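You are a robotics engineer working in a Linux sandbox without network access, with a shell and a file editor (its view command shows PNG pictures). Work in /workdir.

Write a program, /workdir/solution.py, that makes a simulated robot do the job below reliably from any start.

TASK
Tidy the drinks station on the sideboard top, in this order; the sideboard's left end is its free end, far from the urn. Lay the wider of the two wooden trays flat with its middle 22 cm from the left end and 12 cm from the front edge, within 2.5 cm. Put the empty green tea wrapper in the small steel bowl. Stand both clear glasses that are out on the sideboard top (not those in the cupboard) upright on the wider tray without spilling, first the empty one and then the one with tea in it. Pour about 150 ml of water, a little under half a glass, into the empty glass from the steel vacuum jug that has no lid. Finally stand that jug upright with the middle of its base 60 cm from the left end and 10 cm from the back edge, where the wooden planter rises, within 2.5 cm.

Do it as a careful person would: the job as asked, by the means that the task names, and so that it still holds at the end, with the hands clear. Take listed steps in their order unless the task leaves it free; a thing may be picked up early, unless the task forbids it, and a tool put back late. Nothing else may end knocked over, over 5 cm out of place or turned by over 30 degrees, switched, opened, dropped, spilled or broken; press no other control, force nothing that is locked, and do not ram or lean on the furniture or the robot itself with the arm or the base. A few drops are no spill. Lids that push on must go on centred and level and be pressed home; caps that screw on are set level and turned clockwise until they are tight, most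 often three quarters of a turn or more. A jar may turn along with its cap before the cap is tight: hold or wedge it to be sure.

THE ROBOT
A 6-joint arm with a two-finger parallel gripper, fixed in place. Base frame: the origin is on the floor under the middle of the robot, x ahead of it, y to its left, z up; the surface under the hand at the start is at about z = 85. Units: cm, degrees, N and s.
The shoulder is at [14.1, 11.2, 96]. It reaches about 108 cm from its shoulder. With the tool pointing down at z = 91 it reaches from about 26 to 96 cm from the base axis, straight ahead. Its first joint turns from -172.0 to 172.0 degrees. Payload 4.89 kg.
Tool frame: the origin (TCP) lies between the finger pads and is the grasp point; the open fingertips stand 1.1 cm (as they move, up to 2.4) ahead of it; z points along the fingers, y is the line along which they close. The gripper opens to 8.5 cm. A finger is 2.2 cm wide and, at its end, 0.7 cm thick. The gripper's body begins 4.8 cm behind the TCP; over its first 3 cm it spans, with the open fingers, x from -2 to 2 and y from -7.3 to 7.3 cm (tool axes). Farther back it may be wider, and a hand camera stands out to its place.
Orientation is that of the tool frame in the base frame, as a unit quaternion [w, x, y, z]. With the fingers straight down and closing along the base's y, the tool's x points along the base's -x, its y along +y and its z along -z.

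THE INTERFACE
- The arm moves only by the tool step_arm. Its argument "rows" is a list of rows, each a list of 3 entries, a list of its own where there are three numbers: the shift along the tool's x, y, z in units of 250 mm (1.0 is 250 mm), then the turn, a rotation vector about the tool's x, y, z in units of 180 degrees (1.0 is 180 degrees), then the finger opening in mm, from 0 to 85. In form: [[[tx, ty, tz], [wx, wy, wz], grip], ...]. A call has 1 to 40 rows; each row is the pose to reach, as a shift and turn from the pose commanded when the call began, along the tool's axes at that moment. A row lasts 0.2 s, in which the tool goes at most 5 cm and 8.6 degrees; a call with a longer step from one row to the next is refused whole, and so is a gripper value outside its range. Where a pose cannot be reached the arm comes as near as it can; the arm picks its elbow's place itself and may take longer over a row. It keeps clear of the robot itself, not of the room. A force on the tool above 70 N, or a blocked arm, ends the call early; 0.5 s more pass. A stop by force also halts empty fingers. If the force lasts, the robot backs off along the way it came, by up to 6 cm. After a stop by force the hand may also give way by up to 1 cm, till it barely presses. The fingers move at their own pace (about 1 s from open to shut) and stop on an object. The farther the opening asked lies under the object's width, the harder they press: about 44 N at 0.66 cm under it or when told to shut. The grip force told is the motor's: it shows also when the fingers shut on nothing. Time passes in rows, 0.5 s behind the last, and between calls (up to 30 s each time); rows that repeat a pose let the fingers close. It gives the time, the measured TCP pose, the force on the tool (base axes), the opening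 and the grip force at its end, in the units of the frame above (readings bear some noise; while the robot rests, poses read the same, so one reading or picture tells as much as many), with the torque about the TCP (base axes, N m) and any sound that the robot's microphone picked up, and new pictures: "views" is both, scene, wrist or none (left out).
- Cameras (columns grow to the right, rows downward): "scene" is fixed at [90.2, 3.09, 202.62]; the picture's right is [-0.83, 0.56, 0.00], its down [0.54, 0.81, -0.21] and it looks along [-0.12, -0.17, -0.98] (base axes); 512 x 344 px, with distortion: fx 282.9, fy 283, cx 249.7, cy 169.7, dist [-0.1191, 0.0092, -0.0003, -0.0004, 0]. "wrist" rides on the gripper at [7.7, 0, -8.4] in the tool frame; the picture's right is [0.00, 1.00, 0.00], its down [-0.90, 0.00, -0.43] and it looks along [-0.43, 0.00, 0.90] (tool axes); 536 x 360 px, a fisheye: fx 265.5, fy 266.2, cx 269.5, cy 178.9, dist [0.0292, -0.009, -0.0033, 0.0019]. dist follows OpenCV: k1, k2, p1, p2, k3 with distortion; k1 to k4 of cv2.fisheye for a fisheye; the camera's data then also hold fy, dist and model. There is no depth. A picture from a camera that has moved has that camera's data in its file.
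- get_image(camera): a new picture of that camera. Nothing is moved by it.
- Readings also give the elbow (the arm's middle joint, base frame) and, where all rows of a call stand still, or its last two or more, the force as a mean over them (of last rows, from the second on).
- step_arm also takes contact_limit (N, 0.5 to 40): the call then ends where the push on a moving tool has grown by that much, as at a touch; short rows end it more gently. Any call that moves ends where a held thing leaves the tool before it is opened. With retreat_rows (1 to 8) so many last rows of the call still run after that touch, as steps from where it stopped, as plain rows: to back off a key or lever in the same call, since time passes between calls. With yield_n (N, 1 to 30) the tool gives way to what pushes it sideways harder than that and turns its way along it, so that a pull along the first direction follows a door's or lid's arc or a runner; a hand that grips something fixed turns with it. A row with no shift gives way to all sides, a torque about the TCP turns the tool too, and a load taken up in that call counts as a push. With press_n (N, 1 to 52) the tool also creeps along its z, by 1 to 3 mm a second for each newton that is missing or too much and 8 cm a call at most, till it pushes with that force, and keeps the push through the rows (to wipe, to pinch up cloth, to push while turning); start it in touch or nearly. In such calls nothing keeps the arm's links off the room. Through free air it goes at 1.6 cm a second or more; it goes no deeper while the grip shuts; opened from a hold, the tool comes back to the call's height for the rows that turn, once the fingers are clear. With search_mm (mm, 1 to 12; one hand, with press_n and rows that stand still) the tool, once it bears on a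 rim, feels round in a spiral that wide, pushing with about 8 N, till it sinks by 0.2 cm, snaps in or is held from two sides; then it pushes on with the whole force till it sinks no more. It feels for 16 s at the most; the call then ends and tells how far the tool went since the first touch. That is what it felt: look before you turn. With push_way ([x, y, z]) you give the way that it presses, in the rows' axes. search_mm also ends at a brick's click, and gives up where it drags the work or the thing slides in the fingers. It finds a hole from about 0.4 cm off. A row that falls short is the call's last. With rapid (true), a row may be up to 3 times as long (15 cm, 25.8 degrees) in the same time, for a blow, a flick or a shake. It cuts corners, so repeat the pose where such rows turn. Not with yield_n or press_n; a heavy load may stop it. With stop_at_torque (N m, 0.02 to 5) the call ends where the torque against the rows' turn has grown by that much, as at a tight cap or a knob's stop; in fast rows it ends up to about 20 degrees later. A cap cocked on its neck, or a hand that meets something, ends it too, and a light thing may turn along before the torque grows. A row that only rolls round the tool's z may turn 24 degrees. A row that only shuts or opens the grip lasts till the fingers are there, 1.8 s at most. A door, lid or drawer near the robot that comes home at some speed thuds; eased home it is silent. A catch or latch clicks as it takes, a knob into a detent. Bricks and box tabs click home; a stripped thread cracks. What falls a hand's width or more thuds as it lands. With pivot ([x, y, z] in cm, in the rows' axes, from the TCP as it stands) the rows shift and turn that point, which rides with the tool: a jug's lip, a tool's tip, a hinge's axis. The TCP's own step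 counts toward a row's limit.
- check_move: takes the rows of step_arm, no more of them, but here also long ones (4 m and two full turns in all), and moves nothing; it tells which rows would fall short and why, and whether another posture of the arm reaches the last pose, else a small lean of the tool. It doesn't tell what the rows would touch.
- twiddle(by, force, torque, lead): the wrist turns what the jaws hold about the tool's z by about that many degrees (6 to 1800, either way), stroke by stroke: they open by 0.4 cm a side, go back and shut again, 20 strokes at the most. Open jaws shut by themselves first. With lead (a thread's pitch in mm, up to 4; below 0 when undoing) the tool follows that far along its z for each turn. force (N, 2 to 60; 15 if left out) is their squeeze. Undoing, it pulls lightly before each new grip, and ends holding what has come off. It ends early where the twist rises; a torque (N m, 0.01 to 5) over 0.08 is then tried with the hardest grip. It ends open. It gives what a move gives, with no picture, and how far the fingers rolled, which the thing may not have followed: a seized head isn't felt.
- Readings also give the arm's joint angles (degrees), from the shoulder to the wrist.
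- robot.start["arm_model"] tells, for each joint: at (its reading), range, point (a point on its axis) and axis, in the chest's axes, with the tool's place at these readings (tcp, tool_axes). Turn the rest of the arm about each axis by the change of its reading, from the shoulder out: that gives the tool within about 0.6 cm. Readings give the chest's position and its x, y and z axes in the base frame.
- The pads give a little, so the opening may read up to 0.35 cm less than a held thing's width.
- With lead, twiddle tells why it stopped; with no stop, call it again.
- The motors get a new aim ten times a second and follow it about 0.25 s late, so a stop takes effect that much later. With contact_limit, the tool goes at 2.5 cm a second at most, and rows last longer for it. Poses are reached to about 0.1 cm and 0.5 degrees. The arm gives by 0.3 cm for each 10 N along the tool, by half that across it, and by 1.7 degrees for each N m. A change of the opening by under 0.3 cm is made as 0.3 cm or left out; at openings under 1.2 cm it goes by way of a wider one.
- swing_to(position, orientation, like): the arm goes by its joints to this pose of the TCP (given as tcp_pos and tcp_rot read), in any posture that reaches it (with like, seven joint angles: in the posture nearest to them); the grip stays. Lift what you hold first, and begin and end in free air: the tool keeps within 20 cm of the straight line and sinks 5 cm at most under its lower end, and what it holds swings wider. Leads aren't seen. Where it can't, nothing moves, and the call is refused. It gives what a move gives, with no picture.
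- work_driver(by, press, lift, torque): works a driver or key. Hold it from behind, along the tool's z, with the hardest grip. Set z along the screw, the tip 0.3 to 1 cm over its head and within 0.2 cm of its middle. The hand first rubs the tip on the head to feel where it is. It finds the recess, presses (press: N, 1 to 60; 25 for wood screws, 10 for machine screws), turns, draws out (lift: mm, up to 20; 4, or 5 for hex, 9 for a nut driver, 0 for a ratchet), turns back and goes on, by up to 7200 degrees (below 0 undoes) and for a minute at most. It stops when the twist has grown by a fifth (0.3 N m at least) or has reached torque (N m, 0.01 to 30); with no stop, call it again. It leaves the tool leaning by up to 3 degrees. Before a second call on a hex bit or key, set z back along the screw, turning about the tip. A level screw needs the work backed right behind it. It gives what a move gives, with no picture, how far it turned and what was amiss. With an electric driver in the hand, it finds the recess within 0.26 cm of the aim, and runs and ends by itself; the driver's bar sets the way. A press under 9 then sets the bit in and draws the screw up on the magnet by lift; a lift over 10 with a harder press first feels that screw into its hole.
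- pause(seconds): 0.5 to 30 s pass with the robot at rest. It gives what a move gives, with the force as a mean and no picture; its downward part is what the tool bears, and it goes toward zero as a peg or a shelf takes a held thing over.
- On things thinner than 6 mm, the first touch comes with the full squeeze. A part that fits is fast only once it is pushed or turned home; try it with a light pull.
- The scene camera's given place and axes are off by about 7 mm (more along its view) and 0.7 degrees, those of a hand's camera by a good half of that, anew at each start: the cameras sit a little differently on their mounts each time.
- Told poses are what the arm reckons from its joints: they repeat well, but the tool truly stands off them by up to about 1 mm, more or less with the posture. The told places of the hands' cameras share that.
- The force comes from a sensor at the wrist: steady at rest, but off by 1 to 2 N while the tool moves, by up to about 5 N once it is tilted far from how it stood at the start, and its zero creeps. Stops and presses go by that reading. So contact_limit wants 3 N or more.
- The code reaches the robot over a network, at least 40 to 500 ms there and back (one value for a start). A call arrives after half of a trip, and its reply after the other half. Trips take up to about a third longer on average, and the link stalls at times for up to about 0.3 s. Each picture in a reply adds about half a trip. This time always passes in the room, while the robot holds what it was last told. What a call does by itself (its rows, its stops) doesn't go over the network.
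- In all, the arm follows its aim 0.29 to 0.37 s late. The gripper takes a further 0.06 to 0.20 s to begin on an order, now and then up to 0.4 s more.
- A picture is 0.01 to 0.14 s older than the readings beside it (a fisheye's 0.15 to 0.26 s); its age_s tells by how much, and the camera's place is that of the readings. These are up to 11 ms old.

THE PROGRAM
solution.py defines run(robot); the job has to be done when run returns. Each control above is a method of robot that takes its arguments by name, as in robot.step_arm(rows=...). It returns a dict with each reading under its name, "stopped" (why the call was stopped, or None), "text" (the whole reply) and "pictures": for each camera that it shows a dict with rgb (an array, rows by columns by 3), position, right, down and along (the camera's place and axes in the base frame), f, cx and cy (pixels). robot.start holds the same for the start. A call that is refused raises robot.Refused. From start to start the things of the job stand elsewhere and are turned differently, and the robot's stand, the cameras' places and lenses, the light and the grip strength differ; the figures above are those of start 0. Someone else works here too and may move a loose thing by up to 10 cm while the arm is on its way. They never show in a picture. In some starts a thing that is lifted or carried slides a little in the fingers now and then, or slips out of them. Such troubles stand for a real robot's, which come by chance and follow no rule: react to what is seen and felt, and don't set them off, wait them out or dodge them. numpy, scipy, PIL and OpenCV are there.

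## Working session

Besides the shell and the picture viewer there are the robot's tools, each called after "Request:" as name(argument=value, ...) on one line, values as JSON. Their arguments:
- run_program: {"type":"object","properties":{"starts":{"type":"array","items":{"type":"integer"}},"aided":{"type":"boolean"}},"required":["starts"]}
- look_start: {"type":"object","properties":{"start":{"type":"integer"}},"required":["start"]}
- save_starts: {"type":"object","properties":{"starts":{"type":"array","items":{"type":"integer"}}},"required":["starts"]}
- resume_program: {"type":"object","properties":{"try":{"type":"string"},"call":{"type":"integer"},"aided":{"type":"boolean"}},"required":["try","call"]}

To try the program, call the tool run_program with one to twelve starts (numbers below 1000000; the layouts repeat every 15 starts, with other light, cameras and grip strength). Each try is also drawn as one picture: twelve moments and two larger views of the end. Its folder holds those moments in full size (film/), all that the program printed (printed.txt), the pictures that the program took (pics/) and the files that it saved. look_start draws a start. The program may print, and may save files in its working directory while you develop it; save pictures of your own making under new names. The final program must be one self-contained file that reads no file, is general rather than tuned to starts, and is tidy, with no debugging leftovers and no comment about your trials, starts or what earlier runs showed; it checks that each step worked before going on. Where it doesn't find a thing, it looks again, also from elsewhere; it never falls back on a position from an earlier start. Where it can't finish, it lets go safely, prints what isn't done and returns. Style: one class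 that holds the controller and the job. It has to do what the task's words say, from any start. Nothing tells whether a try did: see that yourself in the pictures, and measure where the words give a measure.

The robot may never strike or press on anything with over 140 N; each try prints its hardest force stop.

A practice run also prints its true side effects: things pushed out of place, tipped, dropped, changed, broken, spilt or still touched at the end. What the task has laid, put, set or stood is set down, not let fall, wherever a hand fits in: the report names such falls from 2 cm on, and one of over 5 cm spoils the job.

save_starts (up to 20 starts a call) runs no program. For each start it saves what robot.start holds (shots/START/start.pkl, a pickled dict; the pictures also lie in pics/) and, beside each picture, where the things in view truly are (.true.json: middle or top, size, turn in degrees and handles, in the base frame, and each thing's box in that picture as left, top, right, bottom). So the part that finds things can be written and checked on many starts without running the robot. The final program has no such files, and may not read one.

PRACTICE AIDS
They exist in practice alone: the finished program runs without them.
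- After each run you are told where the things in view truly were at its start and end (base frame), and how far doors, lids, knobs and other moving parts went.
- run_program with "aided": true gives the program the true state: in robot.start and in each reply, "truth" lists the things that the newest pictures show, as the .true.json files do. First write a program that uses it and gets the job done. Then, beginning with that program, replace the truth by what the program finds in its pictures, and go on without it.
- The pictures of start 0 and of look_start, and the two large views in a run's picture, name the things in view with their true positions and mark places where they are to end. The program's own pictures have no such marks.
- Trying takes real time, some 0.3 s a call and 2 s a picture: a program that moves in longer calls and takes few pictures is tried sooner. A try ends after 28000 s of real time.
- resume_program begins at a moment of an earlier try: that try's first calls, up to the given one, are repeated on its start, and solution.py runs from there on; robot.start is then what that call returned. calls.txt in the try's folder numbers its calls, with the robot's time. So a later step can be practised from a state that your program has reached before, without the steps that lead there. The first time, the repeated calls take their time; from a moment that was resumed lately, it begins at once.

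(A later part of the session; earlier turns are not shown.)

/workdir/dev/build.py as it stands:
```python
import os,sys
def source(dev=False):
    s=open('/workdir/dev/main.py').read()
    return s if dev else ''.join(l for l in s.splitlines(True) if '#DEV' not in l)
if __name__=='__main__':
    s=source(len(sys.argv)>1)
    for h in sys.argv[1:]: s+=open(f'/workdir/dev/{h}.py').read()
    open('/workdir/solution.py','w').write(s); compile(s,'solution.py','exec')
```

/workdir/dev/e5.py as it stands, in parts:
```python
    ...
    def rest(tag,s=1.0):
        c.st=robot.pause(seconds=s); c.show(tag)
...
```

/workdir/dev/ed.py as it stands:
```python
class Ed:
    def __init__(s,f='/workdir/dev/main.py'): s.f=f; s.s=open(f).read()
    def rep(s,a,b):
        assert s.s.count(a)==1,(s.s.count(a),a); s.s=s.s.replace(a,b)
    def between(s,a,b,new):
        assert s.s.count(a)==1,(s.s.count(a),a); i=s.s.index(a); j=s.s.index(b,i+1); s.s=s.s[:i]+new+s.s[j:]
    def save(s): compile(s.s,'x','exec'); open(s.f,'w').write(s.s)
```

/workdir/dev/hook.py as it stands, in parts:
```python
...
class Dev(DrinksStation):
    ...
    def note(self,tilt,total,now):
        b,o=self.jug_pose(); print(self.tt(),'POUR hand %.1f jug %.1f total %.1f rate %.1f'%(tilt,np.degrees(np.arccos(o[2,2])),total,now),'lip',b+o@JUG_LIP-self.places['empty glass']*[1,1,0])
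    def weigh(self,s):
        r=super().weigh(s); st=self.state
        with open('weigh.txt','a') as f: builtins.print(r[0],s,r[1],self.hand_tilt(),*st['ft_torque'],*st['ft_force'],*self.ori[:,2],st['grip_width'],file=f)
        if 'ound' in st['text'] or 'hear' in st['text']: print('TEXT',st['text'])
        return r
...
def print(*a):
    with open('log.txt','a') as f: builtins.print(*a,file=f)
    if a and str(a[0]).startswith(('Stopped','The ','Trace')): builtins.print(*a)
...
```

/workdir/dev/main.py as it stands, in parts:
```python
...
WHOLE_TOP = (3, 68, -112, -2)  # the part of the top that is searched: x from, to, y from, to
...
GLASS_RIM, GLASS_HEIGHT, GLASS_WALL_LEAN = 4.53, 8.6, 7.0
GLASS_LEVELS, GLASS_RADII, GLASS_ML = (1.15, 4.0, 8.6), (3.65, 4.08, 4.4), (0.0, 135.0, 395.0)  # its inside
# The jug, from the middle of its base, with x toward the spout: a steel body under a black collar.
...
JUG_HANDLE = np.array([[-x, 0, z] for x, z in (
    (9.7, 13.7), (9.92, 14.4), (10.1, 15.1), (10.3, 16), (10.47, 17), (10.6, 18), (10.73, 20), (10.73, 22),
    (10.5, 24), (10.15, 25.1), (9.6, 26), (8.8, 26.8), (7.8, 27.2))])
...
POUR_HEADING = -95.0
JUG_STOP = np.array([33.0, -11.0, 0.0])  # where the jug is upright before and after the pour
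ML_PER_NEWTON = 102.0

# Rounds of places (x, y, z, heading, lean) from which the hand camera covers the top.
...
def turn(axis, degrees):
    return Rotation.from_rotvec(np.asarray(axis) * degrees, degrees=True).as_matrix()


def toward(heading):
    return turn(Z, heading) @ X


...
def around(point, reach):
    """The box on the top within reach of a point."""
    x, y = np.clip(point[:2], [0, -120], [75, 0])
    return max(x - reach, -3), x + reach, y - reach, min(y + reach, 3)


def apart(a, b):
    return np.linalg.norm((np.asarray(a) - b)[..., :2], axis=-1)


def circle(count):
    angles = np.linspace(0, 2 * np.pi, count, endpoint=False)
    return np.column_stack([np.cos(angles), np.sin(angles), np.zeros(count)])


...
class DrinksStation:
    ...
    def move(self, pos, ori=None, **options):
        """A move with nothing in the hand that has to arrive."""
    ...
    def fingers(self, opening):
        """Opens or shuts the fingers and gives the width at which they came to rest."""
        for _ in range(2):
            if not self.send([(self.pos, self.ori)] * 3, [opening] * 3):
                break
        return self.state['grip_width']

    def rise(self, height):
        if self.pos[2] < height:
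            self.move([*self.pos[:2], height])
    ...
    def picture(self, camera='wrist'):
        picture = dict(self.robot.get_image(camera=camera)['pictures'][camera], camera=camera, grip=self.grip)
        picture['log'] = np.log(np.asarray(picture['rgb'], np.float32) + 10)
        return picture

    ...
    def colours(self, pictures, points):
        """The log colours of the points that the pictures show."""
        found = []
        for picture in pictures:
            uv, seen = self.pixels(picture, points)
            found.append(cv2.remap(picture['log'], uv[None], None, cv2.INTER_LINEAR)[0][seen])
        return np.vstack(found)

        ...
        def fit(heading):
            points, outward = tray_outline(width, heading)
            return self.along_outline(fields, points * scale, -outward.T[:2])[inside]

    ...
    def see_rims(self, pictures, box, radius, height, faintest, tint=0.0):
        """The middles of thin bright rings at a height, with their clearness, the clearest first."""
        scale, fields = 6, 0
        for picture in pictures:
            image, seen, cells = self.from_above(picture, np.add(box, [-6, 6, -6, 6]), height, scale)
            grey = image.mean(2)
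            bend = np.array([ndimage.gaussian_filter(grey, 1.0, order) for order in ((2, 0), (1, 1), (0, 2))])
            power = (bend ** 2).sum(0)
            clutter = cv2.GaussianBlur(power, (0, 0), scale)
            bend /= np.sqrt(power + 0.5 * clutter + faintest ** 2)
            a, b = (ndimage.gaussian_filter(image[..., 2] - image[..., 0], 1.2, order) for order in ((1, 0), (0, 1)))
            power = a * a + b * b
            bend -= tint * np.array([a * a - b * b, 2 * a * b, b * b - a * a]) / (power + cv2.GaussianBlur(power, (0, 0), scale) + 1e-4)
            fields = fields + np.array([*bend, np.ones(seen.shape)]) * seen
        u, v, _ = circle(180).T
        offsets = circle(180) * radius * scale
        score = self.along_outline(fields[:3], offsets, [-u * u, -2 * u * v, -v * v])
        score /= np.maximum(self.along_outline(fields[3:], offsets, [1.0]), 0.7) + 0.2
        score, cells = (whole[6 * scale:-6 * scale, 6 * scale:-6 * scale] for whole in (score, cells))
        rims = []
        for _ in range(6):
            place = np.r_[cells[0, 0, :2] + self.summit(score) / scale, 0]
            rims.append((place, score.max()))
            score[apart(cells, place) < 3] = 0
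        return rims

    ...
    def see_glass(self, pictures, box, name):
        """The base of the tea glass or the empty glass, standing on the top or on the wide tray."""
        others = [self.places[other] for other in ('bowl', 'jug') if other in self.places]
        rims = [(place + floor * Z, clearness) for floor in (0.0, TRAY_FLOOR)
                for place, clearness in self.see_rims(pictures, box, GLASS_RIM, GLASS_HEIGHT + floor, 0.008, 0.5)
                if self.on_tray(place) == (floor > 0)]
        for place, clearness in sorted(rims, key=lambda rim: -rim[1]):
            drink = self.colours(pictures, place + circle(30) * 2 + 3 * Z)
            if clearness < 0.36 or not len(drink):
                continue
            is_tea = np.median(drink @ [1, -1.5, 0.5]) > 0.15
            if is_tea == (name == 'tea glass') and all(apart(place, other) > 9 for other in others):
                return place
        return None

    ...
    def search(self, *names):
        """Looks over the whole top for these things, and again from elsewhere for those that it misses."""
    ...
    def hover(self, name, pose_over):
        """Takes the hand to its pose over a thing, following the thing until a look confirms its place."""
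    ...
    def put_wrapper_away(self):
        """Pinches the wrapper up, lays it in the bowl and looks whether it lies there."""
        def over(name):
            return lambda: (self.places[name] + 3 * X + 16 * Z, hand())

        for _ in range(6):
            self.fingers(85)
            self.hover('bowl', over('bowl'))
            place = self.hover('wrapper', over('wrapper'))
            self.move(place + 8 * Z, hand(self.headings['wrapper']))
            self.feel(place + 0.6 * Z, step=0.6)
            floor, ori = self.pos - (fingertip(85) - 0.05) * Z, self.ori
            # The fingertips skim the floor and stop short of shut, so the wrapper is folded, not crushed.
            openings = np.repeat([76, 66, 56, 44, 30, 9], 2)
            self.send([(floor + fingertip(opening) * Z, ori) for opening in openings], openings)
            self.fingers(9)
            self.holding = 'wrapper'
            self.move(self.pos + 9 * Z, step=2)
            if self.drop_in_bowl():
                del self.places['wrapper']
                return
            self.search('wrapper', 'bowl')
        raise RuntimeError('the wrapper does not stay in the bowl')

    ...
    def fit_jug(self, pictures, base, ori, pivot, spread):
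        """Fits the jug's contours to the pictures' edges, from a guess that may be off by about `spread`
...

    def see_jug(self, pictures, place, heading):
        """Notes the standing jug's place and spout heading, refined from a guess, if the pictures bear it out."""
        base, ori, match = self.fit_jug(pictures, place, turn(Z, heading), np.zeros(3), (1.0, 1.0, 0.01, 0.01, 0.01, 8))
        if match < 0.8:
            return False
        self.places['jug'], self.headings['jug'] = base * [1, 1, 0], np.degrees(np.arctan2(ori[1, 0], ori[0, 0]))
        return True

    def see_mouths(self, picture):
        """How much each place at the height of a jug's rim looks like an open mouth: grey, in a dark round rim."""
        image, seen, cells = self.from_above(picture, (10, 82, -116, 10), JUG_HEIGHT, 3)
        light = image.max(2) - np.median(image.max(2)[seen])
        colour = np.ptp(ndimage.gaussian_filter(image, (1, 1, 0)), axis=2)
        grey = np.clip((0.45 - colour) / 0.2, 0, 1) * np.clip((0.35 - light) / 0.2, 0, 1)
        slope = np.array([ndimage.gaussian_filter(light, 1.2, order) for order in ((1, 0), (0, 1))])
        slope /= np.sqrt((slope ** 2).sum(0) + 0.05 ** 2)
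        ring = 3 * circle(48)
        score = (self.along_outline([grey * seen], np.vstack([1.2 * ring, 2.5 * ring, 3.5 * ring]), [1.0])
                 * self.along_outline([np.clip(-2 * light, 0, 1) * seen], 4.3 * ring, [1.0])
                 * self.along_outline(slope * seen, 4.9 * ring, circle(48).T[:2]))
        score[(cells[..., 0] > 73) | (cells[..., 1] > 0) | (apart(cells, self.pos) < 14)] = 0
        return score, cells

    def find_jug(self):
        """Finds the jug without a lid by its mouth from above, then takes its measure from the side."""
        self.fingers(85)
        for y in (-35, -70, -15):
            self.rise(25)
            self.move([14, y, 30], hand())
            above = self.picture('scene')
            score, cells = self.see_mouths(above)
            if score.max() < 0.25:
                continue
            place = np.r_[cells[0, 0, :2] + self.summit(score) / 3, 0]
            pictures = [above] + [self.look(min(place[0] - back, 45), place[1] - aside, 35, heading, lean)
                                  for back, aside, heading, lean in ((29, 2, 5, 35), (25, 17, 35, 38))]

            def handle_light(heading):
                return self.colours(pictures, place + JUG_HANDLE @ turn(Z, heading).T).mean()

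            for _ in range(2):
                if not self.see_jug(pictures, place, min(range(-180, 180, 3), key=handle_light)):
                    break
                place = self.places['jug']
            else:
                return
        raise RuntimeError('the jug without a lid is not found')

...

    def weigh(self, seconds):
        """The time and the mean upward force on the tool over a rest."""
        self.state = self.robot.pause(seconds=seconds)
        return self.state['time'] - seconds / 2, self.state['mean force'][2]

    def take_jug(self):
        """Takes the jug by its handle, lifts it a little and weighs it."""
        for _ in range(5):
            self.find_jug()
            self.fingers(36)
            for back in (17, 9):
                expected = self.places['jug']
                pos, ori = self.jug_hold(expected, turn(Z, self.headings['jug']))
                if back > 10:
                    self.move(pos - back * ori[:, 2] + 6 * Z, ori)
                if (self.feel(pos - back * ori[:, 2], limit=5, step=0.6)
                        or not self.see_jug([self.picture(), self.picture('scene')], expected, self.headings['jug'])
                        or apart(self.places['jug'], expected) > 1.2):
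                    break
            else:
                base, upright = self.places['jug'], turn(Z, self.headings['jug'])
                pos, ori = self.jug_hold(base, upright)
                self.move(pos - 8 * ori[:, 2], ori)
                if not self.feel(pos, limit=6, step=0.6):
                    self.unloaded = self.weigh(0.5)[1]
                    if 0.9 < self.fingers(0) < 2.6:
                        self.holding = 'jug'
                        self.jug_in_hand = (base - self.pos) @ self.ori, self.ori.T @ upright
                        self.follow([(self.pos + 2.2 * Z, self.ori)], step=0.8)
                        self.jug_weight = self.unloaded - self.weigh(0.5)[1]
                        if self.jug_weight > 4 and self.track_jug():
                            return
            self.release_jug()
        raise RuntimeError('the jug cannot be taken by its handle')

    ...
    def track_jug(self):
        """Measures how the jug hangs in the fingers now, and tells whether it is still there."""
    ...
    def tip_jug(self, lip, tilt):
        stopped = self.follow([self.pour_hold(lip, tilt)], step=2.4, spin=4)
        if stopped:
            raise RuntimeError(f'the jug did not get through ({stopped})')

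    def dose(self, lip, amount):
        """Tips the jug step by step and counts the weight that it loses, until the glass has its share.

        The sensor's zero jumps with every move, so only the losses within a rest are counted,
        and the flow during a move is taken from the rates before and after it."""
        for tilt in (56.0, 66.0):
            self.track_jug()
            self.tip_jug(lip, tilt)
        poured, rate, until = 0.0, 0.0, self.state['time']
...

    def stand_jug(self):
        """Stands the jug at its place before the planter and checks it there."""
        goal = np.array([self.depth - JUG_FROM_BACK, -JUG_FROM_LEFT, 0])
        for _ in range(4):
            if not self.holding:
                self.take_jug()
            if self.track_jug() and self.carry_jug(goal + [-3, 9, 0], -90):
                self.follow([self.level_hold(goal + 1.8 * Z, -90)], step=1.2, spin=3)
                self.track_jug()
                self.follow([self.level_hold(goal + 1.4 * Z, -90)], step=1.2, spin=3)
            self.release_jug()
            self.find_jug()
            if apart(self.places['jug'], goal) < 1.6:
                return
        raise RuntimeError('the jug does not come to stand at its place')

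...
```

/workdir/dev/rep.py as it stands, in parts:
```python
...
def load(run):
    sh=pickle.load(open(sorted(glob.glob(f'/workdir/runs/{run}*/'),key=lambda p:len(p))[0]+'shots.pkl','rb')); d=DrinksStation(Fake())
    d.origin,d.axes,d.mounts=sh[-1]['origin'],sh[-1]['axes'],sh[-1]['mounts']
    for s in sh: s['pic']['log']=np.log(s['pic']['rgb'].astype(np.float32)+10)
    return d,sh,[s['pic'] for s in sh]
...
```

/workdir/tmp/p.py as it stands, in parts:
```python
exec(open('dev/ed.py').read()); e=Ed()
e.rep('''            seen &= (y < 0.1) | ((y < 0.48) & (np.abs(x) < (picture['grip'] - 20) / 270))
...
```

Request:
resume_program(try="018_start8", call=184, aided=true)

```text
start 8: the program ran to its end; ended at 411 s after 79 calls; force stops 0; side effects: jug open tipped; jug open is still touched; picture: runs/019_start8/film.png
truly, at the start (base frame, cm): wide wooden tray middle [83.3, 1.8, 85.9], turned -163.0 degrees; sideboard top top [68.9, -62.5, 85.0], turned -90.0 degrees; empty tea wrapper middle [43.7, -50.3, 86.1], its own corners [[40.6, -49.0, 86.1], [41.4, -54.1, 86.0], [48.3, -52.4, 86.0], [46.6, -45.9, 86.2]], 100% lying open; steel bowl middle [66.5, -39.3, 87.6], turned 40.0 degrees; glass middle [76.9, -54.2, 89.3], turned 168.0 degrees; glass middle [71.7, -23.8, 89.3], turned 101.0 degrees; open vacuum jug middle [97.0, 27.7, 99.9], turned 167.0 degrees; jug row's left end top [98.0, -24.5, 85.0], turned -90.0 degrees
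truly, at the end (base frame, cm): wide wooden tray middle [44.0, 13.9, 85.9], turned -92.0 degrees; sideboard top top [68.9, -62.5, 85.0], turned -90.0 degrees; empty tea wrapper middle [66.3, -39.4, 87.1], its own corners [[64.1, -38.6, 86.2], [63.1, -39.7, 85.4], [70.2, -40.1, 85.9], [70.1, -37.9, 86.4]], 35% lying open; steel bowl middle [66.5, -39.3, 87.6], turned 40.0 degrees; glass middle [45.1, 20.7, 90.1], turned -162.0 degrees; glass middle [43.8, 7.4, 90.1], turned 126.0 degrees; open vacuum jug middle [47.4, 37.5, 101.6], turned 85.0 degrees; jug row's left end top [98.0, -24.5, 85.0], turned -90.0 degrees
truly, parts that move: tea jug lid turns from 0 (shut) to 78 (open) degrees: -0 at the start, -0 to -0 on the way, -0 at the end; water jug lid turns from 0 (shut) to 78 (open) degrees: -0 at the start, -0 to -0 on the way, -0 at the end
```

```bash
cd /workdir && cut -c1-150 runs/019_start8/log.txt
```

```text
tilt 78.1541993991145
start 78.2 [0.65, -1.63, -14.24] [-0.3, -0.28, 0.37] [0.7, -1.7, -14.3]
time: 302.6
tcp_pos: [47.02, 36.77, 110.35]
tcp_rot: [0.364, 0.281, 0.721, 0.518]
ft_force: [0.7, -1.7, -14.3]
mean force: [0.65, -1.63, -14.24]
ft_torque: [-0.3, -0.28, 0.37]
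grip_width: 1.47
grip_force: 26.5
joint angles: [23.1, 7.1, 0.0, 139.6, 225.0, 79.6, 74.1]
elbow: [10.6, 2.71, 138.2]
chest position: [0.0, 0.0, 96.02]
chest axes: [[1.0, 0.0, -0.0002], [0.0, 1.0, -0.0002], [0.0002, 0.0002, 1.0]]
dict_keys(['stopped', 'text', 'time', 'tcp_pos', 'tcp_rot', 'ft_force', 'mean force', 'ft_torque', 'grip_width', 'grip_force', 'joint angles', 'elbow'
B 76.4 [0.78, -1.6, -13.94] [-0.32, -0.2, 0.39] [0.8, -1.7, -13.7]
A 78.5 [0.62, -1.61, -14.09] [-0.34, -0.28, 0.34] [0.5, -1.5, -14.1]
B 76.5 [0.53, -1.14, -13.88] [-0.33, -0.26, 0.3] [0.8, -1.0, -14.0]
A 78.1 [0.42, -1.11, -14.07] [-0.34, -0.26, 0.32] [0.4, -1.4, -14.0]
B 76.3 [0.7, -0.81, -13.76] [-0.34, -0.21, 0.3] [0.9, -0.9, -13.6]
A 78.3 [0.63, -1.32, -14.29] [-0.33, -0.27, 0.35] [0.7, -1.4, -14.2]
B 76.5 [0.44, -1.21, -14.16] [-0.3, -0.26, 0.31] [0.7, -1.0, -14.1]
A 78.1 [0.98, -1.14, -14.25] [-0.32, -0.29, 0.35] [1.1, -1.1, -14.4]
B 76.4 [0.42, -1.2, -13.96] [-0.32, -0.25, 0.33] [0.6, -1.3, -14.0]
A 78.3 [0.58, -1.26, -14.11] [-0.36, -0.22, 0.36] [0.8, -1.4, -13.9]
B 76.3 [0.6, -0.96, -13.85] [-0.33, -0.23, 0.29] [0.6, -0.9, -13.8]
A 78.2 [0.92, -1.34, -13.96] [-0.34, -0.26, 0.39] [1.0, -1.5, -14.0]
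small 0.05 78.2 [0.89, -1.34, -13.98] [-0.35, -0.23, 0.4] [1.0, -1.6, -13.9]
small 0.05 78.2 [0.92, -1.29, -13.93] [-0.37, -0.23, 0.35] [1.0, -1.1, -13.8]
small 0.05 78.3 [0.96, -1.3, -13.92] [-0.34, -0.28, 0.33] [0.6, -1.3, -14.2]
small 0.05 78.1 [0.88, -1.32, -13.94] [-0.33, -0.28, 0.36] [0.8, -1.4, -14.0]
small 0.05 78.2 [0.91, -1.31, -13.95] [-0.35, -0.24, 0.3] [0.6, -1.1, -13.6]
small 0.05 78.2 [0.88, -1.31, -13.95] [-0.33, -0.27, 0.38] [1.1, -1.3, -14.1]
small 0.20 77.8 [0.14, -1.31, -13.8] [-0.33, -0.29, 0.25] [0.1, -0.9, -13.9]
small 0.20 77.8 [0.21, -1.39, -13.81] [-0.35, -0.24, 0.31] [0.5, -1.2, -13.8]
small 0.20 77.3 [0.28, -1.39, -14.05] [-0.34, -0.26, 0.27] [0.1, -1.1, -14.1]
small 0.20 77.2 [0.35, -1.41, -14.36] [-0.3, -0.3, 0.32] [0.5, -1.4, -14.5]
small 0.20 77.3 [0.5, -1.34, -14.28] [-0.31, -0.27, 0.37] [0.8, -1.5, -14.4]
small 0.20 76.8 [0.86, -1.34, -14.14] [-0.3, -0.25, 0.4] [1.2, -1.4, -14.2]
small 0.50 76.2 [0.82, -1.51, -13.76] [-0.28, -0.25, 0.38] [1.0, -1.6, -14.0]
small 0.50 75.9 [0.55, -1.45, -13.94] [-0.33, -0.23, 0.31] [0.3, -1.4, -14.0]
small 0.50 75.3 [0.92, -1.23, -13.62] [-0.3, -0.21, 0.32] [0.9, -1.0, -13.5]
small 0.50 75.0 [0.73, -1.2, -13.61] [-0.35, -0.17, 0.32] [0.8, -1.1, -13.6]
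small 0.50 74.4 [1.03, -0.94, -13.98] [-0.26, -0.26, 0.29] [1.1, -0.7, -14.2]
small 0.50 73.8 [0.44, -1.26, -14.02] [-0.28, -0.25, 0.31] [0.2, -1.4, -14.1]
still 73.8 [0.42, -1.38, -13.94] [-0.24, -0.26, 0.35] [0.8, -1.4, -14.1]
still 73.8 [0.21, -1.12, -13.75] [-0.3, -0.23, 0.26] [0.0, -1.2, -13.6]
still 73.8 [0.2, -1.11, -13.69] [-0.29, -0.23, 0.26] [0.1, -1.2, -13.7]
still 73.8 [0.18, -1.02, -13.76] [-0.32, -0.19, 0.26] [0.1, -1.2, -13.5]
slow 73.6 [0.72, -1.16, -13.6] [-0.27, -0.2, 0.35] [0.8, -1.4, -13.7]
slow 72.8 [0.75, -0.88, -13.85] [-0.26, -0.23, 0.26] [0.5, -0.8, -13.9]
slow 72.3 [0.59, -0.84, -13.68] [-0.27, -0.19, 0.27] [0.9, -0.7, -13.7]
slow 72.1 [0.51, -0.97, -13.29] [-0.28, -0.2, 0.28] [0.3, -1.1, -13.4]
slow 71.5 [0.26, -0.68, -13.49] [-0.22, -0.26, 0.23] [0.3, -0.7, -14.1]
```

```bash
cd /workdir && cat > /tmp/a.py <<'E'
import numpy as np,sys,glob
np.set_printoptions(precision=3,suppress=True,linewidth=170)
def loadw(r):
    W=np.loadtxt(f'runs/{r}/weigh.txt'); W=W[W[:,3]>60]
    return W
W=loadw('019_start8')
for L in (0,0.1,0.12,0.14,0.16,0.18):
    S=W[:,4:7]+np.cross(L*W[:,10:13],W[:,7:10]); A=np.c_[np.ones(len(W)),W[:,3]]
    res=S-A@np.linalg.lstsq(A,S,rcond=None)[0]; print(L,res.std(0),np.linalg.lstsq(A,S,rcond=None)[0][1])
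for r in ('018_start8','018_start13','018_start12','018_start9','018_start10'):
    W=loadw(r); S=W[:,4:7]+np.cross(0.14*W[:,10:13],W[:,7:10]); ax=np.array([-np.sin(np.radians(-95)),np.cos(np.radians(-95)),0]); way=np.array([np.cos(np.radians(-95)),np.sin(np.radians(-95)),0])
    s=S@way; g=np.r_[0,np.cumsum(np.abs(np.diff(W[:,3]))>0.2)]
    print(r,' '.join('%.0f:%.3f'%(W[g==k,3][0],s[g==k].mean()) for k in range(g.max()+1)),'last',s[-2:], 'inrest sd %.3f'%np.sqrt(np.mean([s[g==k].var(ddof=1) for k in range(1,7)])))
E
python /tmp/a.py
```

```text
0 [0.021 0.026 0.036] [-0.013 -0.008  0.013]
0.1 [0.014 0.014 0.013] [-0.021 -0.003  0.005]
0.12 [0.015 0.014 0.009] [-0.023 -0.003  0.003]
0.14 [0.015 0.015 0.007] [-0.024 -0.002  0.002]
0.16 [0.016 0.017 0.008] [-0.026 -0.001  0.   ]
0.18 [0.018 0.02  0.012] [-0.027  0.    -0.001]
018_start8 66:-1.210 70:-1.219 74:-1.218 78:-1.207 82:-1.211 83:-1.210 86:-1.202 87:-1.225 89:-1.205 91:-1.144 92:-1.079 93:-1.033 last [-1.04  -1.027] inrest sd 0.005
018_start13 66:-1.097 70:-1.083 74:-1.079 78:-1.070 82:-1.091 84:-1.075 86:-1.053 88:-1.081 90:-1.089 92:-1.015 93:-0.974 94:-0.918 last [-0.916 -0.914] inrest sd 0.007
018_start12 66:-1.262 70:-1.244 74:-1.256 78:-1.254 82:-1.274 84:-1.276 86:-1.264 88:-1.262 90:-1.222 91:-1.181 91:-1.111 92:-1.107 last [-1.117 -1.096] inrest sd 0.007
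018_start9 66:-1.083 70:-1.093 74:-1.096 78:-1.069 82:-1.095 84:-1.082 86:-1.076 88:-1.096 90:-1.054 91:-0.981 92:-0.952 last [-0.959 -0.94 ] inrest sd 0.007
018_start10 66:-1.242 70:-1.248 72:-1.250 76:-1.217 80:-1.247 83:-1.228 86:-1.240 87:-1.244 90:-1.241 91:-1.175 92:-1.110 last [-1.104 -1.093] inrest sd 0.008
```

```bash
cd /workdir && cat > /tmp/a.py <<'E'
import numpy as np,sys,glob
np.set_printoptions(precision=3,suppress=True,linewidth=170)
num=den=0
for r in ('017_start5','017_start7','018_start8','018_start13','018_start12','018_start9','018_start10'):
    W=np.loadtxt(f'runs/{r}/weigh.txt'); S=W[:,4:7]+np.cross(0.14*W[:,10:13],W[:,7:10])
    z=W[1,10:13]; h=np.radians(-13); way=np.array([np.cos(h),np.sin(h),0]); ax=np.cross([0,0,1],way)
    print(r,'upright lever %.4f'%((S[1]-S[0])@way/(W[1,2]-W[0,2])),'geom %.4f'%(0.14*z@ax),end=' ')
    k=W[:,3]>60; W=W[k]; S=S[k]; way=np.array([np.cos(np.radians(-95)),np.sin(np.radians(-95)),0]); ax=np.cross([0,0,1],way); s=S@way
    print('pour geom %.4f'%(0.14*W[-1,10:13]@ax))
    g=np.r_[0,np.cumsum(np.abs(np.diff(W[:,3]))>0.2)]
    for j in range(g.max()+1):
        f=W[g==j,2]-W[g==j,2].mean(); num+=f@s[g==j]; den+=f@f
print('in-rest lever',num/den,'+-',0.0065/np.sqrt(den))
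E
python /tmp/a.py
```

```text
017_start5 upright lever 0.1039 geom 0.1075 pour geom 0.1073
017_start7 upright lever 0.0995 geom 0.1069 pour geom 0.1075
018_start8 upright lever 0.1038 geom 0.1073 pour geom 0.1067
018_start13 upright lever 0.0978 geom 0.1066 pour geom 0.1072
018_start12 upright lever 0.1137 geom 0.1071 pour geom 0.1075
018_start9 upright lever 0.1054 geom 0.1072 pour geom 0.1072
018_start10 upright lever 0.1009 geom 0.1075 pour geom 0.1072
in-rest lever 0.09326287457027768 +- 0.004272294003306966
```

```bash
cd /workdir && cat > dev/kal.py <<'E'
import numpy as np,sys,glob,re
way=np.array([np.cos(np.radians(-95)),np.sin(np.radians(-95)),0])
def sim(r,a=0.43,b=0.8,R=11,q0=5,q1=0.4,lag=1.2):
    W=np.loadtxt(f'runs/{r}/weigh.txt'); W=W[W[:,3]>60]; s=1000*(W[:,4:7]+np.cross(0.14*W[:,10:13],W[:,7:10]))@way
    g=np.r_[0,np.cumsum(np.abs(np.diff(W[:,3]))>0.05)]
    dry=[]; poured=rate=P=0; until=W[0,0]-2.7; out=[]
    for j in range(g.max()+1):
        t=W[g==j,0]; loss=102*(W[g==j,2]-W[g==j,2][0])
        if len(t)<2: continue
        first,now=(np.polyfit(t[p],loss[p],1)[0] for p in (np.s_[:3],np.s_[-3:]))
        br=(t[0]-until)*(a*rate+b*max(first,0)); P1=P+(q0+q1*br)**2; K=P1/(P1+R*R)
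        m=np.mean(s[g==j]-loss); z=m-np.mean(dry or [m])
        tot=poured+br+K*(z-poured-br)+loss[-1]
        fl=loss[-1]>6 or tot>25
        if fl: poured,rate,P=tot,max(now,0),P1*(1-K); out.append(round(tot))
        else: poured=rate=P=0; dry.append(s[g==j].mean())
        until=t[-1]
    return tot+lag*now,out
if __name__=='__main__':
    D={'017_start5':134,'017_start7':148,'018_start8':188,'018_start13':183,'018_start12':176,'018_start9':150,'018_start10':145}
    for kw in ({},dict(R=1000),dict(R=1),dict(b=0.6),dict(R=7)):
        e=[sim(r,**kw)[0]-0.97*v for r,v in D.items()]; print(kw,np.round(e),'mean %.1f sd %.1f'%(np.mean(e),np.std(e)))
    for r in D: print(r,sim(r))
E
python dev/kal.py
```

```text
{} [  1. -22.   2.  -8.   3.  16.   6.] mean -0.3 sd 11.1
{'R': 1000} [ 37.  18.  23. -46.   6.  -1.  26.] mean 8.9 sd 25.3
{'R': 1} [ -1. -25.   8.   0.   0.  19.  10.] mean 1.6 sd 12.7
{'b': 0.6} [ -1. -23.  -0. -11.   1.  12.   4.] mean -2.7 sd 10.6
{'R': 7} [  0. -24.   4.  -6.   2.  18.   6.] mean 0.2 sd 11.8
017_start5 (np.float64(131.13845262956647), [17, 22, 49, 71, 125])
017_start7 (np.float64(121.67761772623176), [8, 11, 78, 113])
018_start8 (np.float64(184.54972915472916), [24, 11, 92, 148, 178])
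018_start13 (np.float64(169.1346277924702), [60, 111, 165])
018_start12 (np.float64(173.43654791610118), [9, 50, 109, 137, 163])
018_start9 (np.float64(161.62051900605283), [63, 75, 152])
018_start10 (np.float64(146.73979770933298), [6, 11, 93, 140])
```

```bash
cd /workdir && cat > /tmp/a.py <<'E'
exec(open('dev/rep.py').read().split("if __name__=='__main__':\n    d,")[0])
import re,os,collections
rows=collections.defaultdict(list)
for f in sorted(glob.glob('runs/01[4-8]*/log.txt')):
    run=f.split('/')[1]
    try: d,sh,P=load(run)
    except Exception as ex: continue
    if not sh[0]['truth']: continue
    for l in open(f):
        m=re.search(r'see (empty|tea) glass (\d+) (\d+) \[(.*?)\].*err 0',l)
        if not m: continue
        n,c=int(m[2]),int(m[3]); pl=np.r_[np.array(m[4].split(),float),0]; pics=P[n:n+c]; ontray=pl[0]<20 and pl[1]>-35; pl[2]=.75*ontray
        F=np.array([1,-1.5,.5]); ins=np.median(d.colours(pics,pl+circle(30)*2+3*Z)@F)
        whole=np.median([np.median(p['log'][::8,::8]@F) for p in pics])
        rows[m[1],ontray].append((ins,ins-whole))
for k,v in rows.items(): v=np.array(v); print(k,len(v),'abs',v[:,0].min().round(2),v[:,0].max().round(2),'rel',v[:,1].min().round(2),v[:,1].max().round(2))
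d,sh,P=load('018_start14'); print(np.median([np.median(p['log'][::8,::8]@F) for p in P[36:39]]))
for n,c in ((50,5),(61,6),(73,6)):
    print([(p[:2].round(),round(float(s),2)) for p,s in d.see_rims(P[n:n+c],WHOLE_TOP,GLASS_RIM,8.6,0.008,0.5)])
E
python /tmp/a.py; grep "see.*glass" runs/01[4-8]*/log.txt | wc -l
```

```text
('tea', np.False_) 30 abs 0.23 0.46 rel 0.31 0.44
('empty', np.False_) 21 abs -0.09 0.06 rel 0.01 0.05
('empty', np.True_) 23 abs 0.01 0.07 rel 0.06 0.12
('tea', np.True_) 20 abs 0.2 0.83 rel 0.16 0.84
0.07020425796508789
[(array([ 13., -14.]), 0.77), (array([ 43., -60.]), 0.57), (array([ 17., -47.]), 0.54), (array([ 57., -14.]), 0.39), (array([ 12., -18.]), 0.33), (array([   9., -103.]), 0.31)]
[(array([ 43., -60.]), 0.72), (array([ 16., -49.]), 0.64), (array([ 57., -90.]), 0.38), (array([ 59., -19.]), 0.35), (array([ 27., -12.]), 0.32), (array([  7., -55.]), 0.32)]
[(array([ 43., -60.]), 0.77), (array([ 16., -49.]), 0.62), (array([ 59., -19.]), 0.41), (array([ 51., -22.]), 0.37), (array([ 57., -90.]), 0.33), (array([ 27., -37.]), 0.33)]
109
```

```bash
cd /workdir && cat > /tmp/a.py <<'E'
exec(open('dev/rep.py').read().split("if __name__=='__main__':\n    d,")[0])
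import re,os,collections
rows=collections.defaultdict(list); cl=collections.defaultdict(list)
F=np.array([1,-1.5,.5])
for f in sorted(glob.glob('runs/01[4-8]*/log.txt')):
    run=f.split('/')[1]
    try: d,sh,P=load(run)
    except Exception as ex: continue
    if not sh[0]['truth']: continue
    items=[(m[1],int(m[2]),int(m[3]),np.array(m[4].split(),float)) for m in (re.search(r'see (empty|tea) glass (\d+) (\d+) \[(.*?)\].*err 0',l) for l in open(f)) if m]
    if run=='018_start14': items.append(('empty',36,3,np.array([12.8,-15])))
    # close single looks follow a search
    items+=[(k,n+c,1,p) for k,n,c,p in items if c==5 and n>12 and n+c<len(sh) and apart(sh[n+c]['pos'],np.r_[p,0])<9]
    for k,n,c,p in items:
        pl=np.r_[p,0]; pics=P[n:n+c]; ontray=bool(pl[0]<20 and pl[1]>-35); pl[2]=.75*ontray
        I=d.colours(pics,pl+circle(30)*2+3*Z); O=d.colours(pics,pl+circle(40)*6.5)
        whole=np.median([np.median(p['log'][::8,::8]@F) for p in pics])
        G=np.array([1,-1,0])
        rows[k,ontray].append((np.percentile(I@F,70)-whole,np.percentile(I@F,70)-np.median(O@F),np.percentile(I@G,70)-np.median(O@G),np.percentile(I@F,70)-np.percentile(O@F,70)))
        cl[k,c,ontray].append(d.see_rims(pics,around(pl,1.5),GLASS_RIM,8.6+pl[2],0.008,0.5)[0][1])
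for k,v in rows.items(): v=np.array(v); print(k,len(v),'min',v.min(0),'max',v.max(0))
for k,v in sorted(cl.items()): print(k,len(v),np.sort(v)[:5])
E
python /tmp/a.py
```

```text
('tea', False) 39 min [0.42 0.45 0.25 0.39] max [0.73 0.79 0.5  0.67]
('empty', False) 32 min [-0.04  0.01 -0.08 -0.02] max [0.08 0.11 0.02 0.09]
('empty', True) 24 min [ 0.08  0.03 -0.25 -0.01] max [ 0.13  0.07 -0.03  0.04]
('tea', True) 20 min [ 0.18  0.09 -0.06  0.06] max [0.88 0.87 0.57 0.81]
('empty', 1, False) 11 [0.16 0.41 0.46 0.47 0.47]
('empty', 3, True) 24 [0.6  0.6  0.61 0.63 0.64]
('empty', 5, False) 21 [0.62 0.63 0.71 0.73 0.74]
('tea', 1, False) 9 [0.44 0.51 0.53 0.54 0.54]
('tea', 3, True) 14 [0.73 0.75 0.77 0.77 0.77]
('tea', 5, False) 30 [0.74 0.74 0.78 0.78 0.79]
('tea', 5, True) 6 [0.93 0.94 0.94 0.94 0.94]
```

```bash
cd /workdir && sed -i 's/rows\[k,ontray\].append(.*/rows[k,ontray].append([np.percentile(I@F,q)-np.median(O@F) for q in (80,90)]+[np.percentile(I@F,q)-whole for q in (80,90)])/; /cl\[k,c,ontray\]/d' /tmp/a.py && python /tmp/a.py; python dev/rep.py 018_start10 21,22,23,24,25,32,33,34,42 3 0.8; sed -n '/ see bowl 1[0-9]/,/see tea glass/p' runs/018_start10/log.txt | cut -c1-120 | head -30
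```

```text
('tea', False) 39 min [0.52 0.59 0.49 0.59] max [0.8  0.81 0.74 0.76]
('empty', False) 32 min [ 0.03  0.04 -0.02  0.03] max [0.16 0.2  0.14 0.19]
('empty', True) 24 min [0.05 0.06 0.11 0.11] max [0.09 0.11 0.15 0.17]
('tea', True) 20 min [0.09 0.1  0.18 0.18] max [0.88 0.91 0.9  0.93]
```

View /workdir/tmp/m.png

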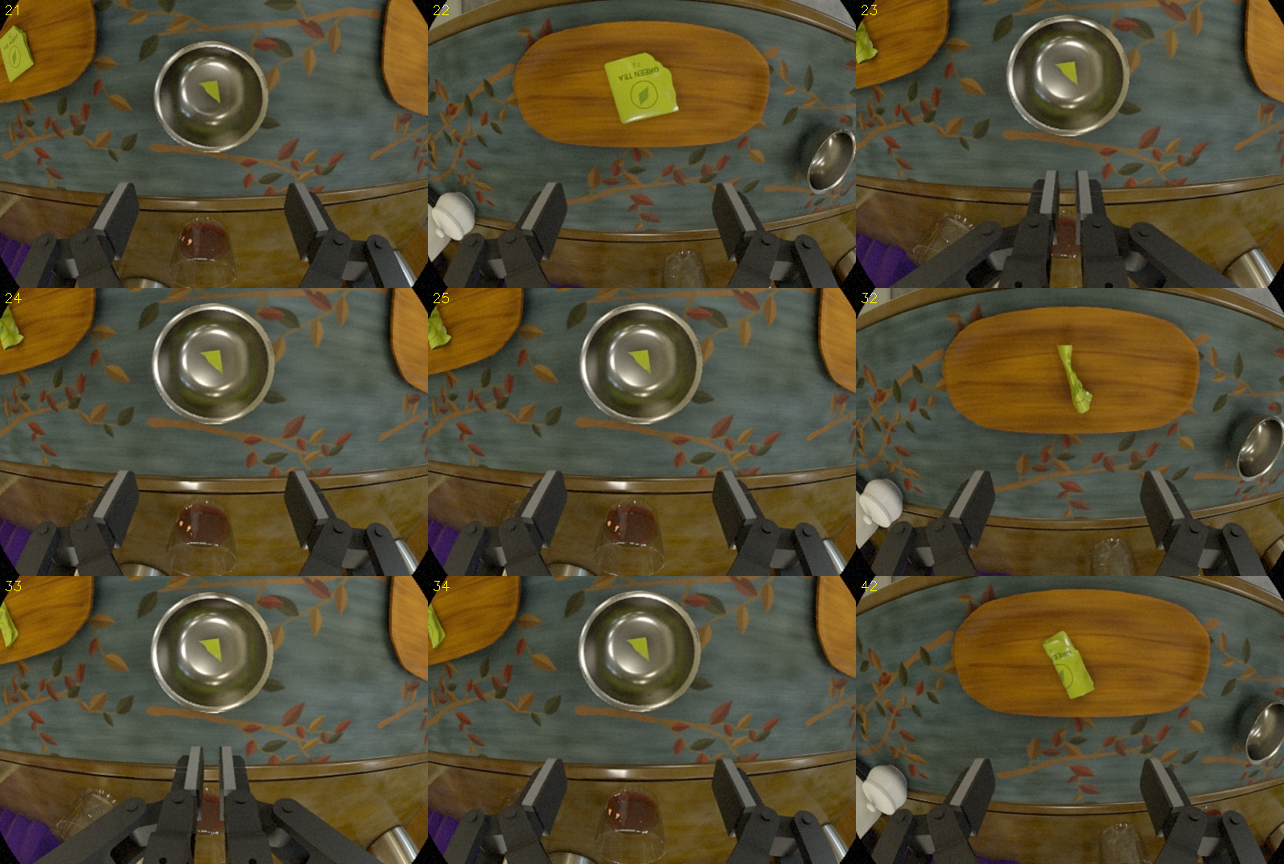

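```bash
cd /workdir && sed -i "s/        rows\[k,ontray\].append(.*/        if not (run=='018_start14' and k=='tea' and ontray): rows[k,ontray].append([np.percentile(I@F,q)-whole for q in (50,70,80)])/" /tmp/a.py && python /tmp/a.py; grep -B1 -A6 "see wrapper" runs/018_start9/log.txt | sed -n '9,40p' | cut -c1-110 | grep -v glass
```

```text
('tea', False) 39 min [0.31 0.42 0.49] max [0.67 0.73 0.74]
('empty', False) 32 min [-0.07 -0.04 -0.02] max [0.05 0.08 0.14]
('empty', True) 24 min [0.06 0.08 0.11] max [0.12 0.13 0.15]
('tea', True) 14 min [0.7  0.74 0.76] max [0.84 0.88 0.9 ]
--
  98.2 see bowl 21 1 [ 12.44 -47.43] 0 err 0.25
 101.9 see wrapper 22 1 [ 12.33 -85.81] 14 err 0.51
 107.4    stop [ 12.35 -85.86   1.84] w 8.53 F [0.3, 0.3, 1.3] stopped in row 13: the force on the tool change
 118.7 see bowl 23 1 [ 12.49 -47.45] 0 err 0.22
 131.5 see bowl 24 1 [ 12.48 -47.45] 0 err 0.22
 149.3 see wrapper 26 5 [ 11.67 -83.33] 32 err 0.48
 149.3 see bowl 26 5 [ 12.49 -47.41] 0 err 0.26
 155.1 see bowl 31 1 [ 12.46 -47.44] 0 err 0.23
 158.8 see wrapper 32 1 [ 11.96 -82.79] 31 err 0.74
 164.8    stop [ 11.98 -82.79   1.87] w 8.48 F [0.7, -0.4, 1.2] stopped in row 13: the force on the tool chang
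 175.2 see bowl 33 1 [ 12.48 -47.4 ] 0 err 0.27
 187.8 see bowl 34 1 [ 12.47 -47.48] 0 err 0.19
 206.0 see bowl 36 5 [ 12.45 -47.38] 0 err 0.30
```

```bash
cd /workdir && grep -A8 "jug \[8[89]" runs/018_start13/log.txt | cut -c1-150 | tail -8; cat > /tmp/e.py <<'E'
exec(open('dev/ed.py').read()); e=Ed()
e.rep("""            if clearness < 0.36 or not len(drink):
                continue
            is_tea = np.median(drink @ [1, -1.5, 0.5]) > 0.15
""","""            if clearness < (0.36 if len(pictures) == 1 else 0.48) or not len(drink):
                continue
            is_tea = np.percentile(drink @ redness, 70) > cast + 0.27
""")
e.rep("""        others = [self.places[other] for other in ('bowl', 'jug') if other in self.places]
""","""        others = [self.places[other] for other in ('bowl', 'jug') if other in self.places]
        redness = [1, -1.5, 0.5]
        cast = np.median([np.median(picture['log'][::8, ::8] @ redness) for picture in pictures])
""")
e.rep("(0.0, 135.0, 395.0)","(0.0, 132.0, 378.0)")
# wrapper
e.rep("""        for _ in range(6):
            self.fingers(85)
            self.hover('bowl', over('bowl'))""","""        for pinch in (5, 3, 3, 0, 3, 0):
            self.fingers(85)
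            self.hover('bowl', over('bowl'))""")
e.rep("[76, 66, 56, 44, 30, 9], 2)","[76, 66, 56, 44, 30, pinch], 2)")
e.rep("self.fingers(9)","self.fingers(pinch)")
e.rep("# The fingertips skim the floor and stop short of shut, so the wrapper is folded, not crushed.","# The fingertips skim the floor as they close, so the wrapper folds up between them.")
# jug heading
e.between("    def see_jug(self, pictures, place, heading):","    def see_mouths",'''    def see_jug(self, pictures, place, *headings):
        """Notes the standing jug's place and spout heading, refined from guesses, if the pictures bear one out."""
        fits = [self.fit_jug(pictures, place, turn(Z, heading), np.zeros(3), (1.0, 1.0, 0.01, 0.01, 0.01, 8))
                for heading in headings]
        base, ori, match = max(fits, key=lambda fit: fit[2])
        if match < 0.8:
            return False
        self.places['jug'], self.headings['jug'] = base * [1, 1, 0], np.degrees(np.arctan2(ori[1, 0], ori[0, 0]))
        return True

''')
e.between("            def handle_light(heading):","        raise RuntimeError('the jug without a lid is not found')",'''            for _ in range(2):
                if not self.see_jug(pictures, place, *self.handle_guesses(pictures, place)):
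                    break
                place = self.places['jug']
            else:
                return
''')
e.rep("for back, aside, heading, lean in ((29, 2, 5, 35), (25, 17, 35, 38))]\n\n","for back, aside, heading, lean in ((29, 2, 5, 35), (25, 17, 35, 38))]\n")
e.rep("""    def find_jug(self):""",'''    def handle_guesses(self, pictures, place):
        """The spout headings with which the handle of a jug standing there would lie on the darkest streaks."""
        headings = np.arange(-180, 180, 3)
        light = np.array([self.colours(pictures, place + JUG_HANDLE @ turn(Z, h).T).mean() for h in headings])
        dips = np.flatnonzero(light == ndimage.minimum_filter1d(light, 15, mode='wrap'))
        return headings[dips[light[dips].argsort()[:3]]]

    def find_jug(self):''')
# weighing with torque
e.between("    def weigh(self, seconds):","    def take_jug",'''    def weigh(self, seconds):
        """The mean upward force on the tool over a rest."""
        self.state = self.robot.pause(seconds=seconds)
        return self.state['mean force'][2]

''')
s=e.s.replace("self.weigh(0.5)[1]","self.weigh(0.5)"); e.s=s
e.between("    def dose(self, lip, amount):","    def stand_jug(self):",'''    def gauge(self):
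        """The time, and the held jug's lightness in ml: by the force, and by the torque at the wrist sensor."""
        force = self.weigh(1.0)
        lever = WRIST_SENSOR * self.axes @ self.ori[:, 2]
        torque = (self.state['ft_torque'] + np.cross(lever, self.state['ft_force'])) @ self.axes @ toward(POUR_HEADING)
        return self.state['time'], ML_PER_NEWTON * force, ML_PER_NEWTON_METRE * torque

    def dose(self, lip, amount):
        """Tips the jug step by step and counts the weight that it loses, until the glass has its share.

        The force is exact within a rest, but its zero jumps with every move. So the flow during a move is
        taken from the rates before and after it, and a Kalman step corrects that by the coarser torque."""
        for tilt in (56.0, 66.0):
            self.track_jug()
            self.tip_jug(lip, tilt)
        dry_torques = []
        poured, doubt, rate, until = 0.0, 0.0, 0.0, self.state['time']
        while tilt < 120:
            readings, tracked = [self.gauge()], False
            while True:
                readings.append(self.gauge())
                times, forces, torques = np.array(readings).T
                loss = forces - forces[0]
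                first, now = (max(0, np.polyfit(times[part], loss[part], 1)[0]) for part in (np.s_[:3], np.s_[-3:]))
                unseen = (times[0] - until) * (0.43 * rate + 0.75 * first)
                by_torque = np.mean(torques - loss) - np.mean(dry_torques[-6:] or torques - loss)
                variance = doubt + (5 + 0.4 * unseen) ** 2
                gain = variance / (variance + 11 ** 2)
                total = (1 - gain) * (poured + unseen) + gain * by_torque + loss[-1]
                self.note(tilt, total, now)  #DEV
                if total + 1.6 * now > amount - 2:
                    self.tip_jug(lip, tilt - 12)
                    return
                if now < 5:
                    if tracked:
                        break
                    if not self.track_jug():
                        raise RuntimeError('the jug has slipped out of the fingers')
                    tracked = True
            until = times[-1]
            if loss[-1] > 7 or total > 30:
                poured, doubt, rate = total, variance * (1 - gain), now
                tilt += np.clip((amount - poured) / 80, 0.5, 1.2)
            else:
                poured, doubt, rate = 0.0, 0.0, 0.0
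                dry_torques.append(torques.mean())
                tilt += 4 if tilt < 80 else 1.7
            self.tip_jug(lip, tilt)
        raise RuntimeError('the jug gives too little water')

''')
e.rep("ML_PER_NEWTON = 102.0\n","WRIST_SENSOR = 0.14  # metres behind the TCP\nML_PER_NEWTON, ML_PER_NEWTON_METRE = 102.0, 1000.0\n")
e.save()
h=open('dev/hook.py').read()
h=h.replace("builtins.print(r[0],s,r[1],","builtins.print(st['time']-s/2,s,r,")
open('dev/hook.py','w').write(h)
E
python /tmp/e.py && python dev/build.py hook && python -c "import solution"; sed -n '/def find_jug/,/is not found/p' dev/main.py | tail -14
```

```text
 438.0 jug [90, 91] [ 59.91 -49.     1.12] hd -87 tilt 7.4 m 1.17 errC [ 0.09 -0.12  0.45] errH [-0.09 -0.21  0.5 ] true tilt 6
 442.2 jug [92, 93] [ 62.83 -59.59   1.79] hd -91 tilt 2.9 m 1.08 errC [-0.01 -0.19  0.61] errH [-0.59 -0.19  0.66] true tilt 1
 450.2    stop [ 67.01 -49.88  19.44] w 2.09 F [-0.7, 1.6, -10.2] stopped in row 9: the force on the tool changed by as m
 479.2 jug [94, 95, 96] [ 63.76 -59.64   0.  ] hd 68 tilt 0.0 m 0.97 errC [-1.54 -4.14  0.  ] errH [ -7.72 -19.36   0.  ] true tilt 0
 479.2 jug [94, 95, 96] [ 63.73 -59.63  -0.  ] hd 68 tilt 0.0 m 0.98 errC [-1.57 -4.13 -0.  ] errH [ -7.75 -19.35  -0.  ] true tilt 0
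 490.4 see wide tray 97 3 [ 12.64 -21.82] -90 err 0.16
 490.4 see empty glass 97 3 [ 12.77 -14.79] 0 err 0.13
 498.8 see wide tray 100 3 [ 12.57 -21.82] -89 err 0.11
            above = self.picture('scene')
            score, cells = self.see_mouths(above)
            if score.max() < 0.25:
                continue
            place = np.r_[cells[0, 0, :2] + self.summit(score) / 3, 0]
            pictures = [above] + [self.look(min(place[0] - back, 45), place[1] - aside, 35, heading, lean)
                                  for back, aside, heading, lean in ((29, 2, 5, 35), (25, 17, 35, 38))]
            for _ in range(2):
                if not self.see_jug(pictures, place, *self.handle_guesses(pictures, place)):
                    break
                place = self.places['jug']
            else:
                return
        raise RuntimeError('the jug without a lid is not found')
```

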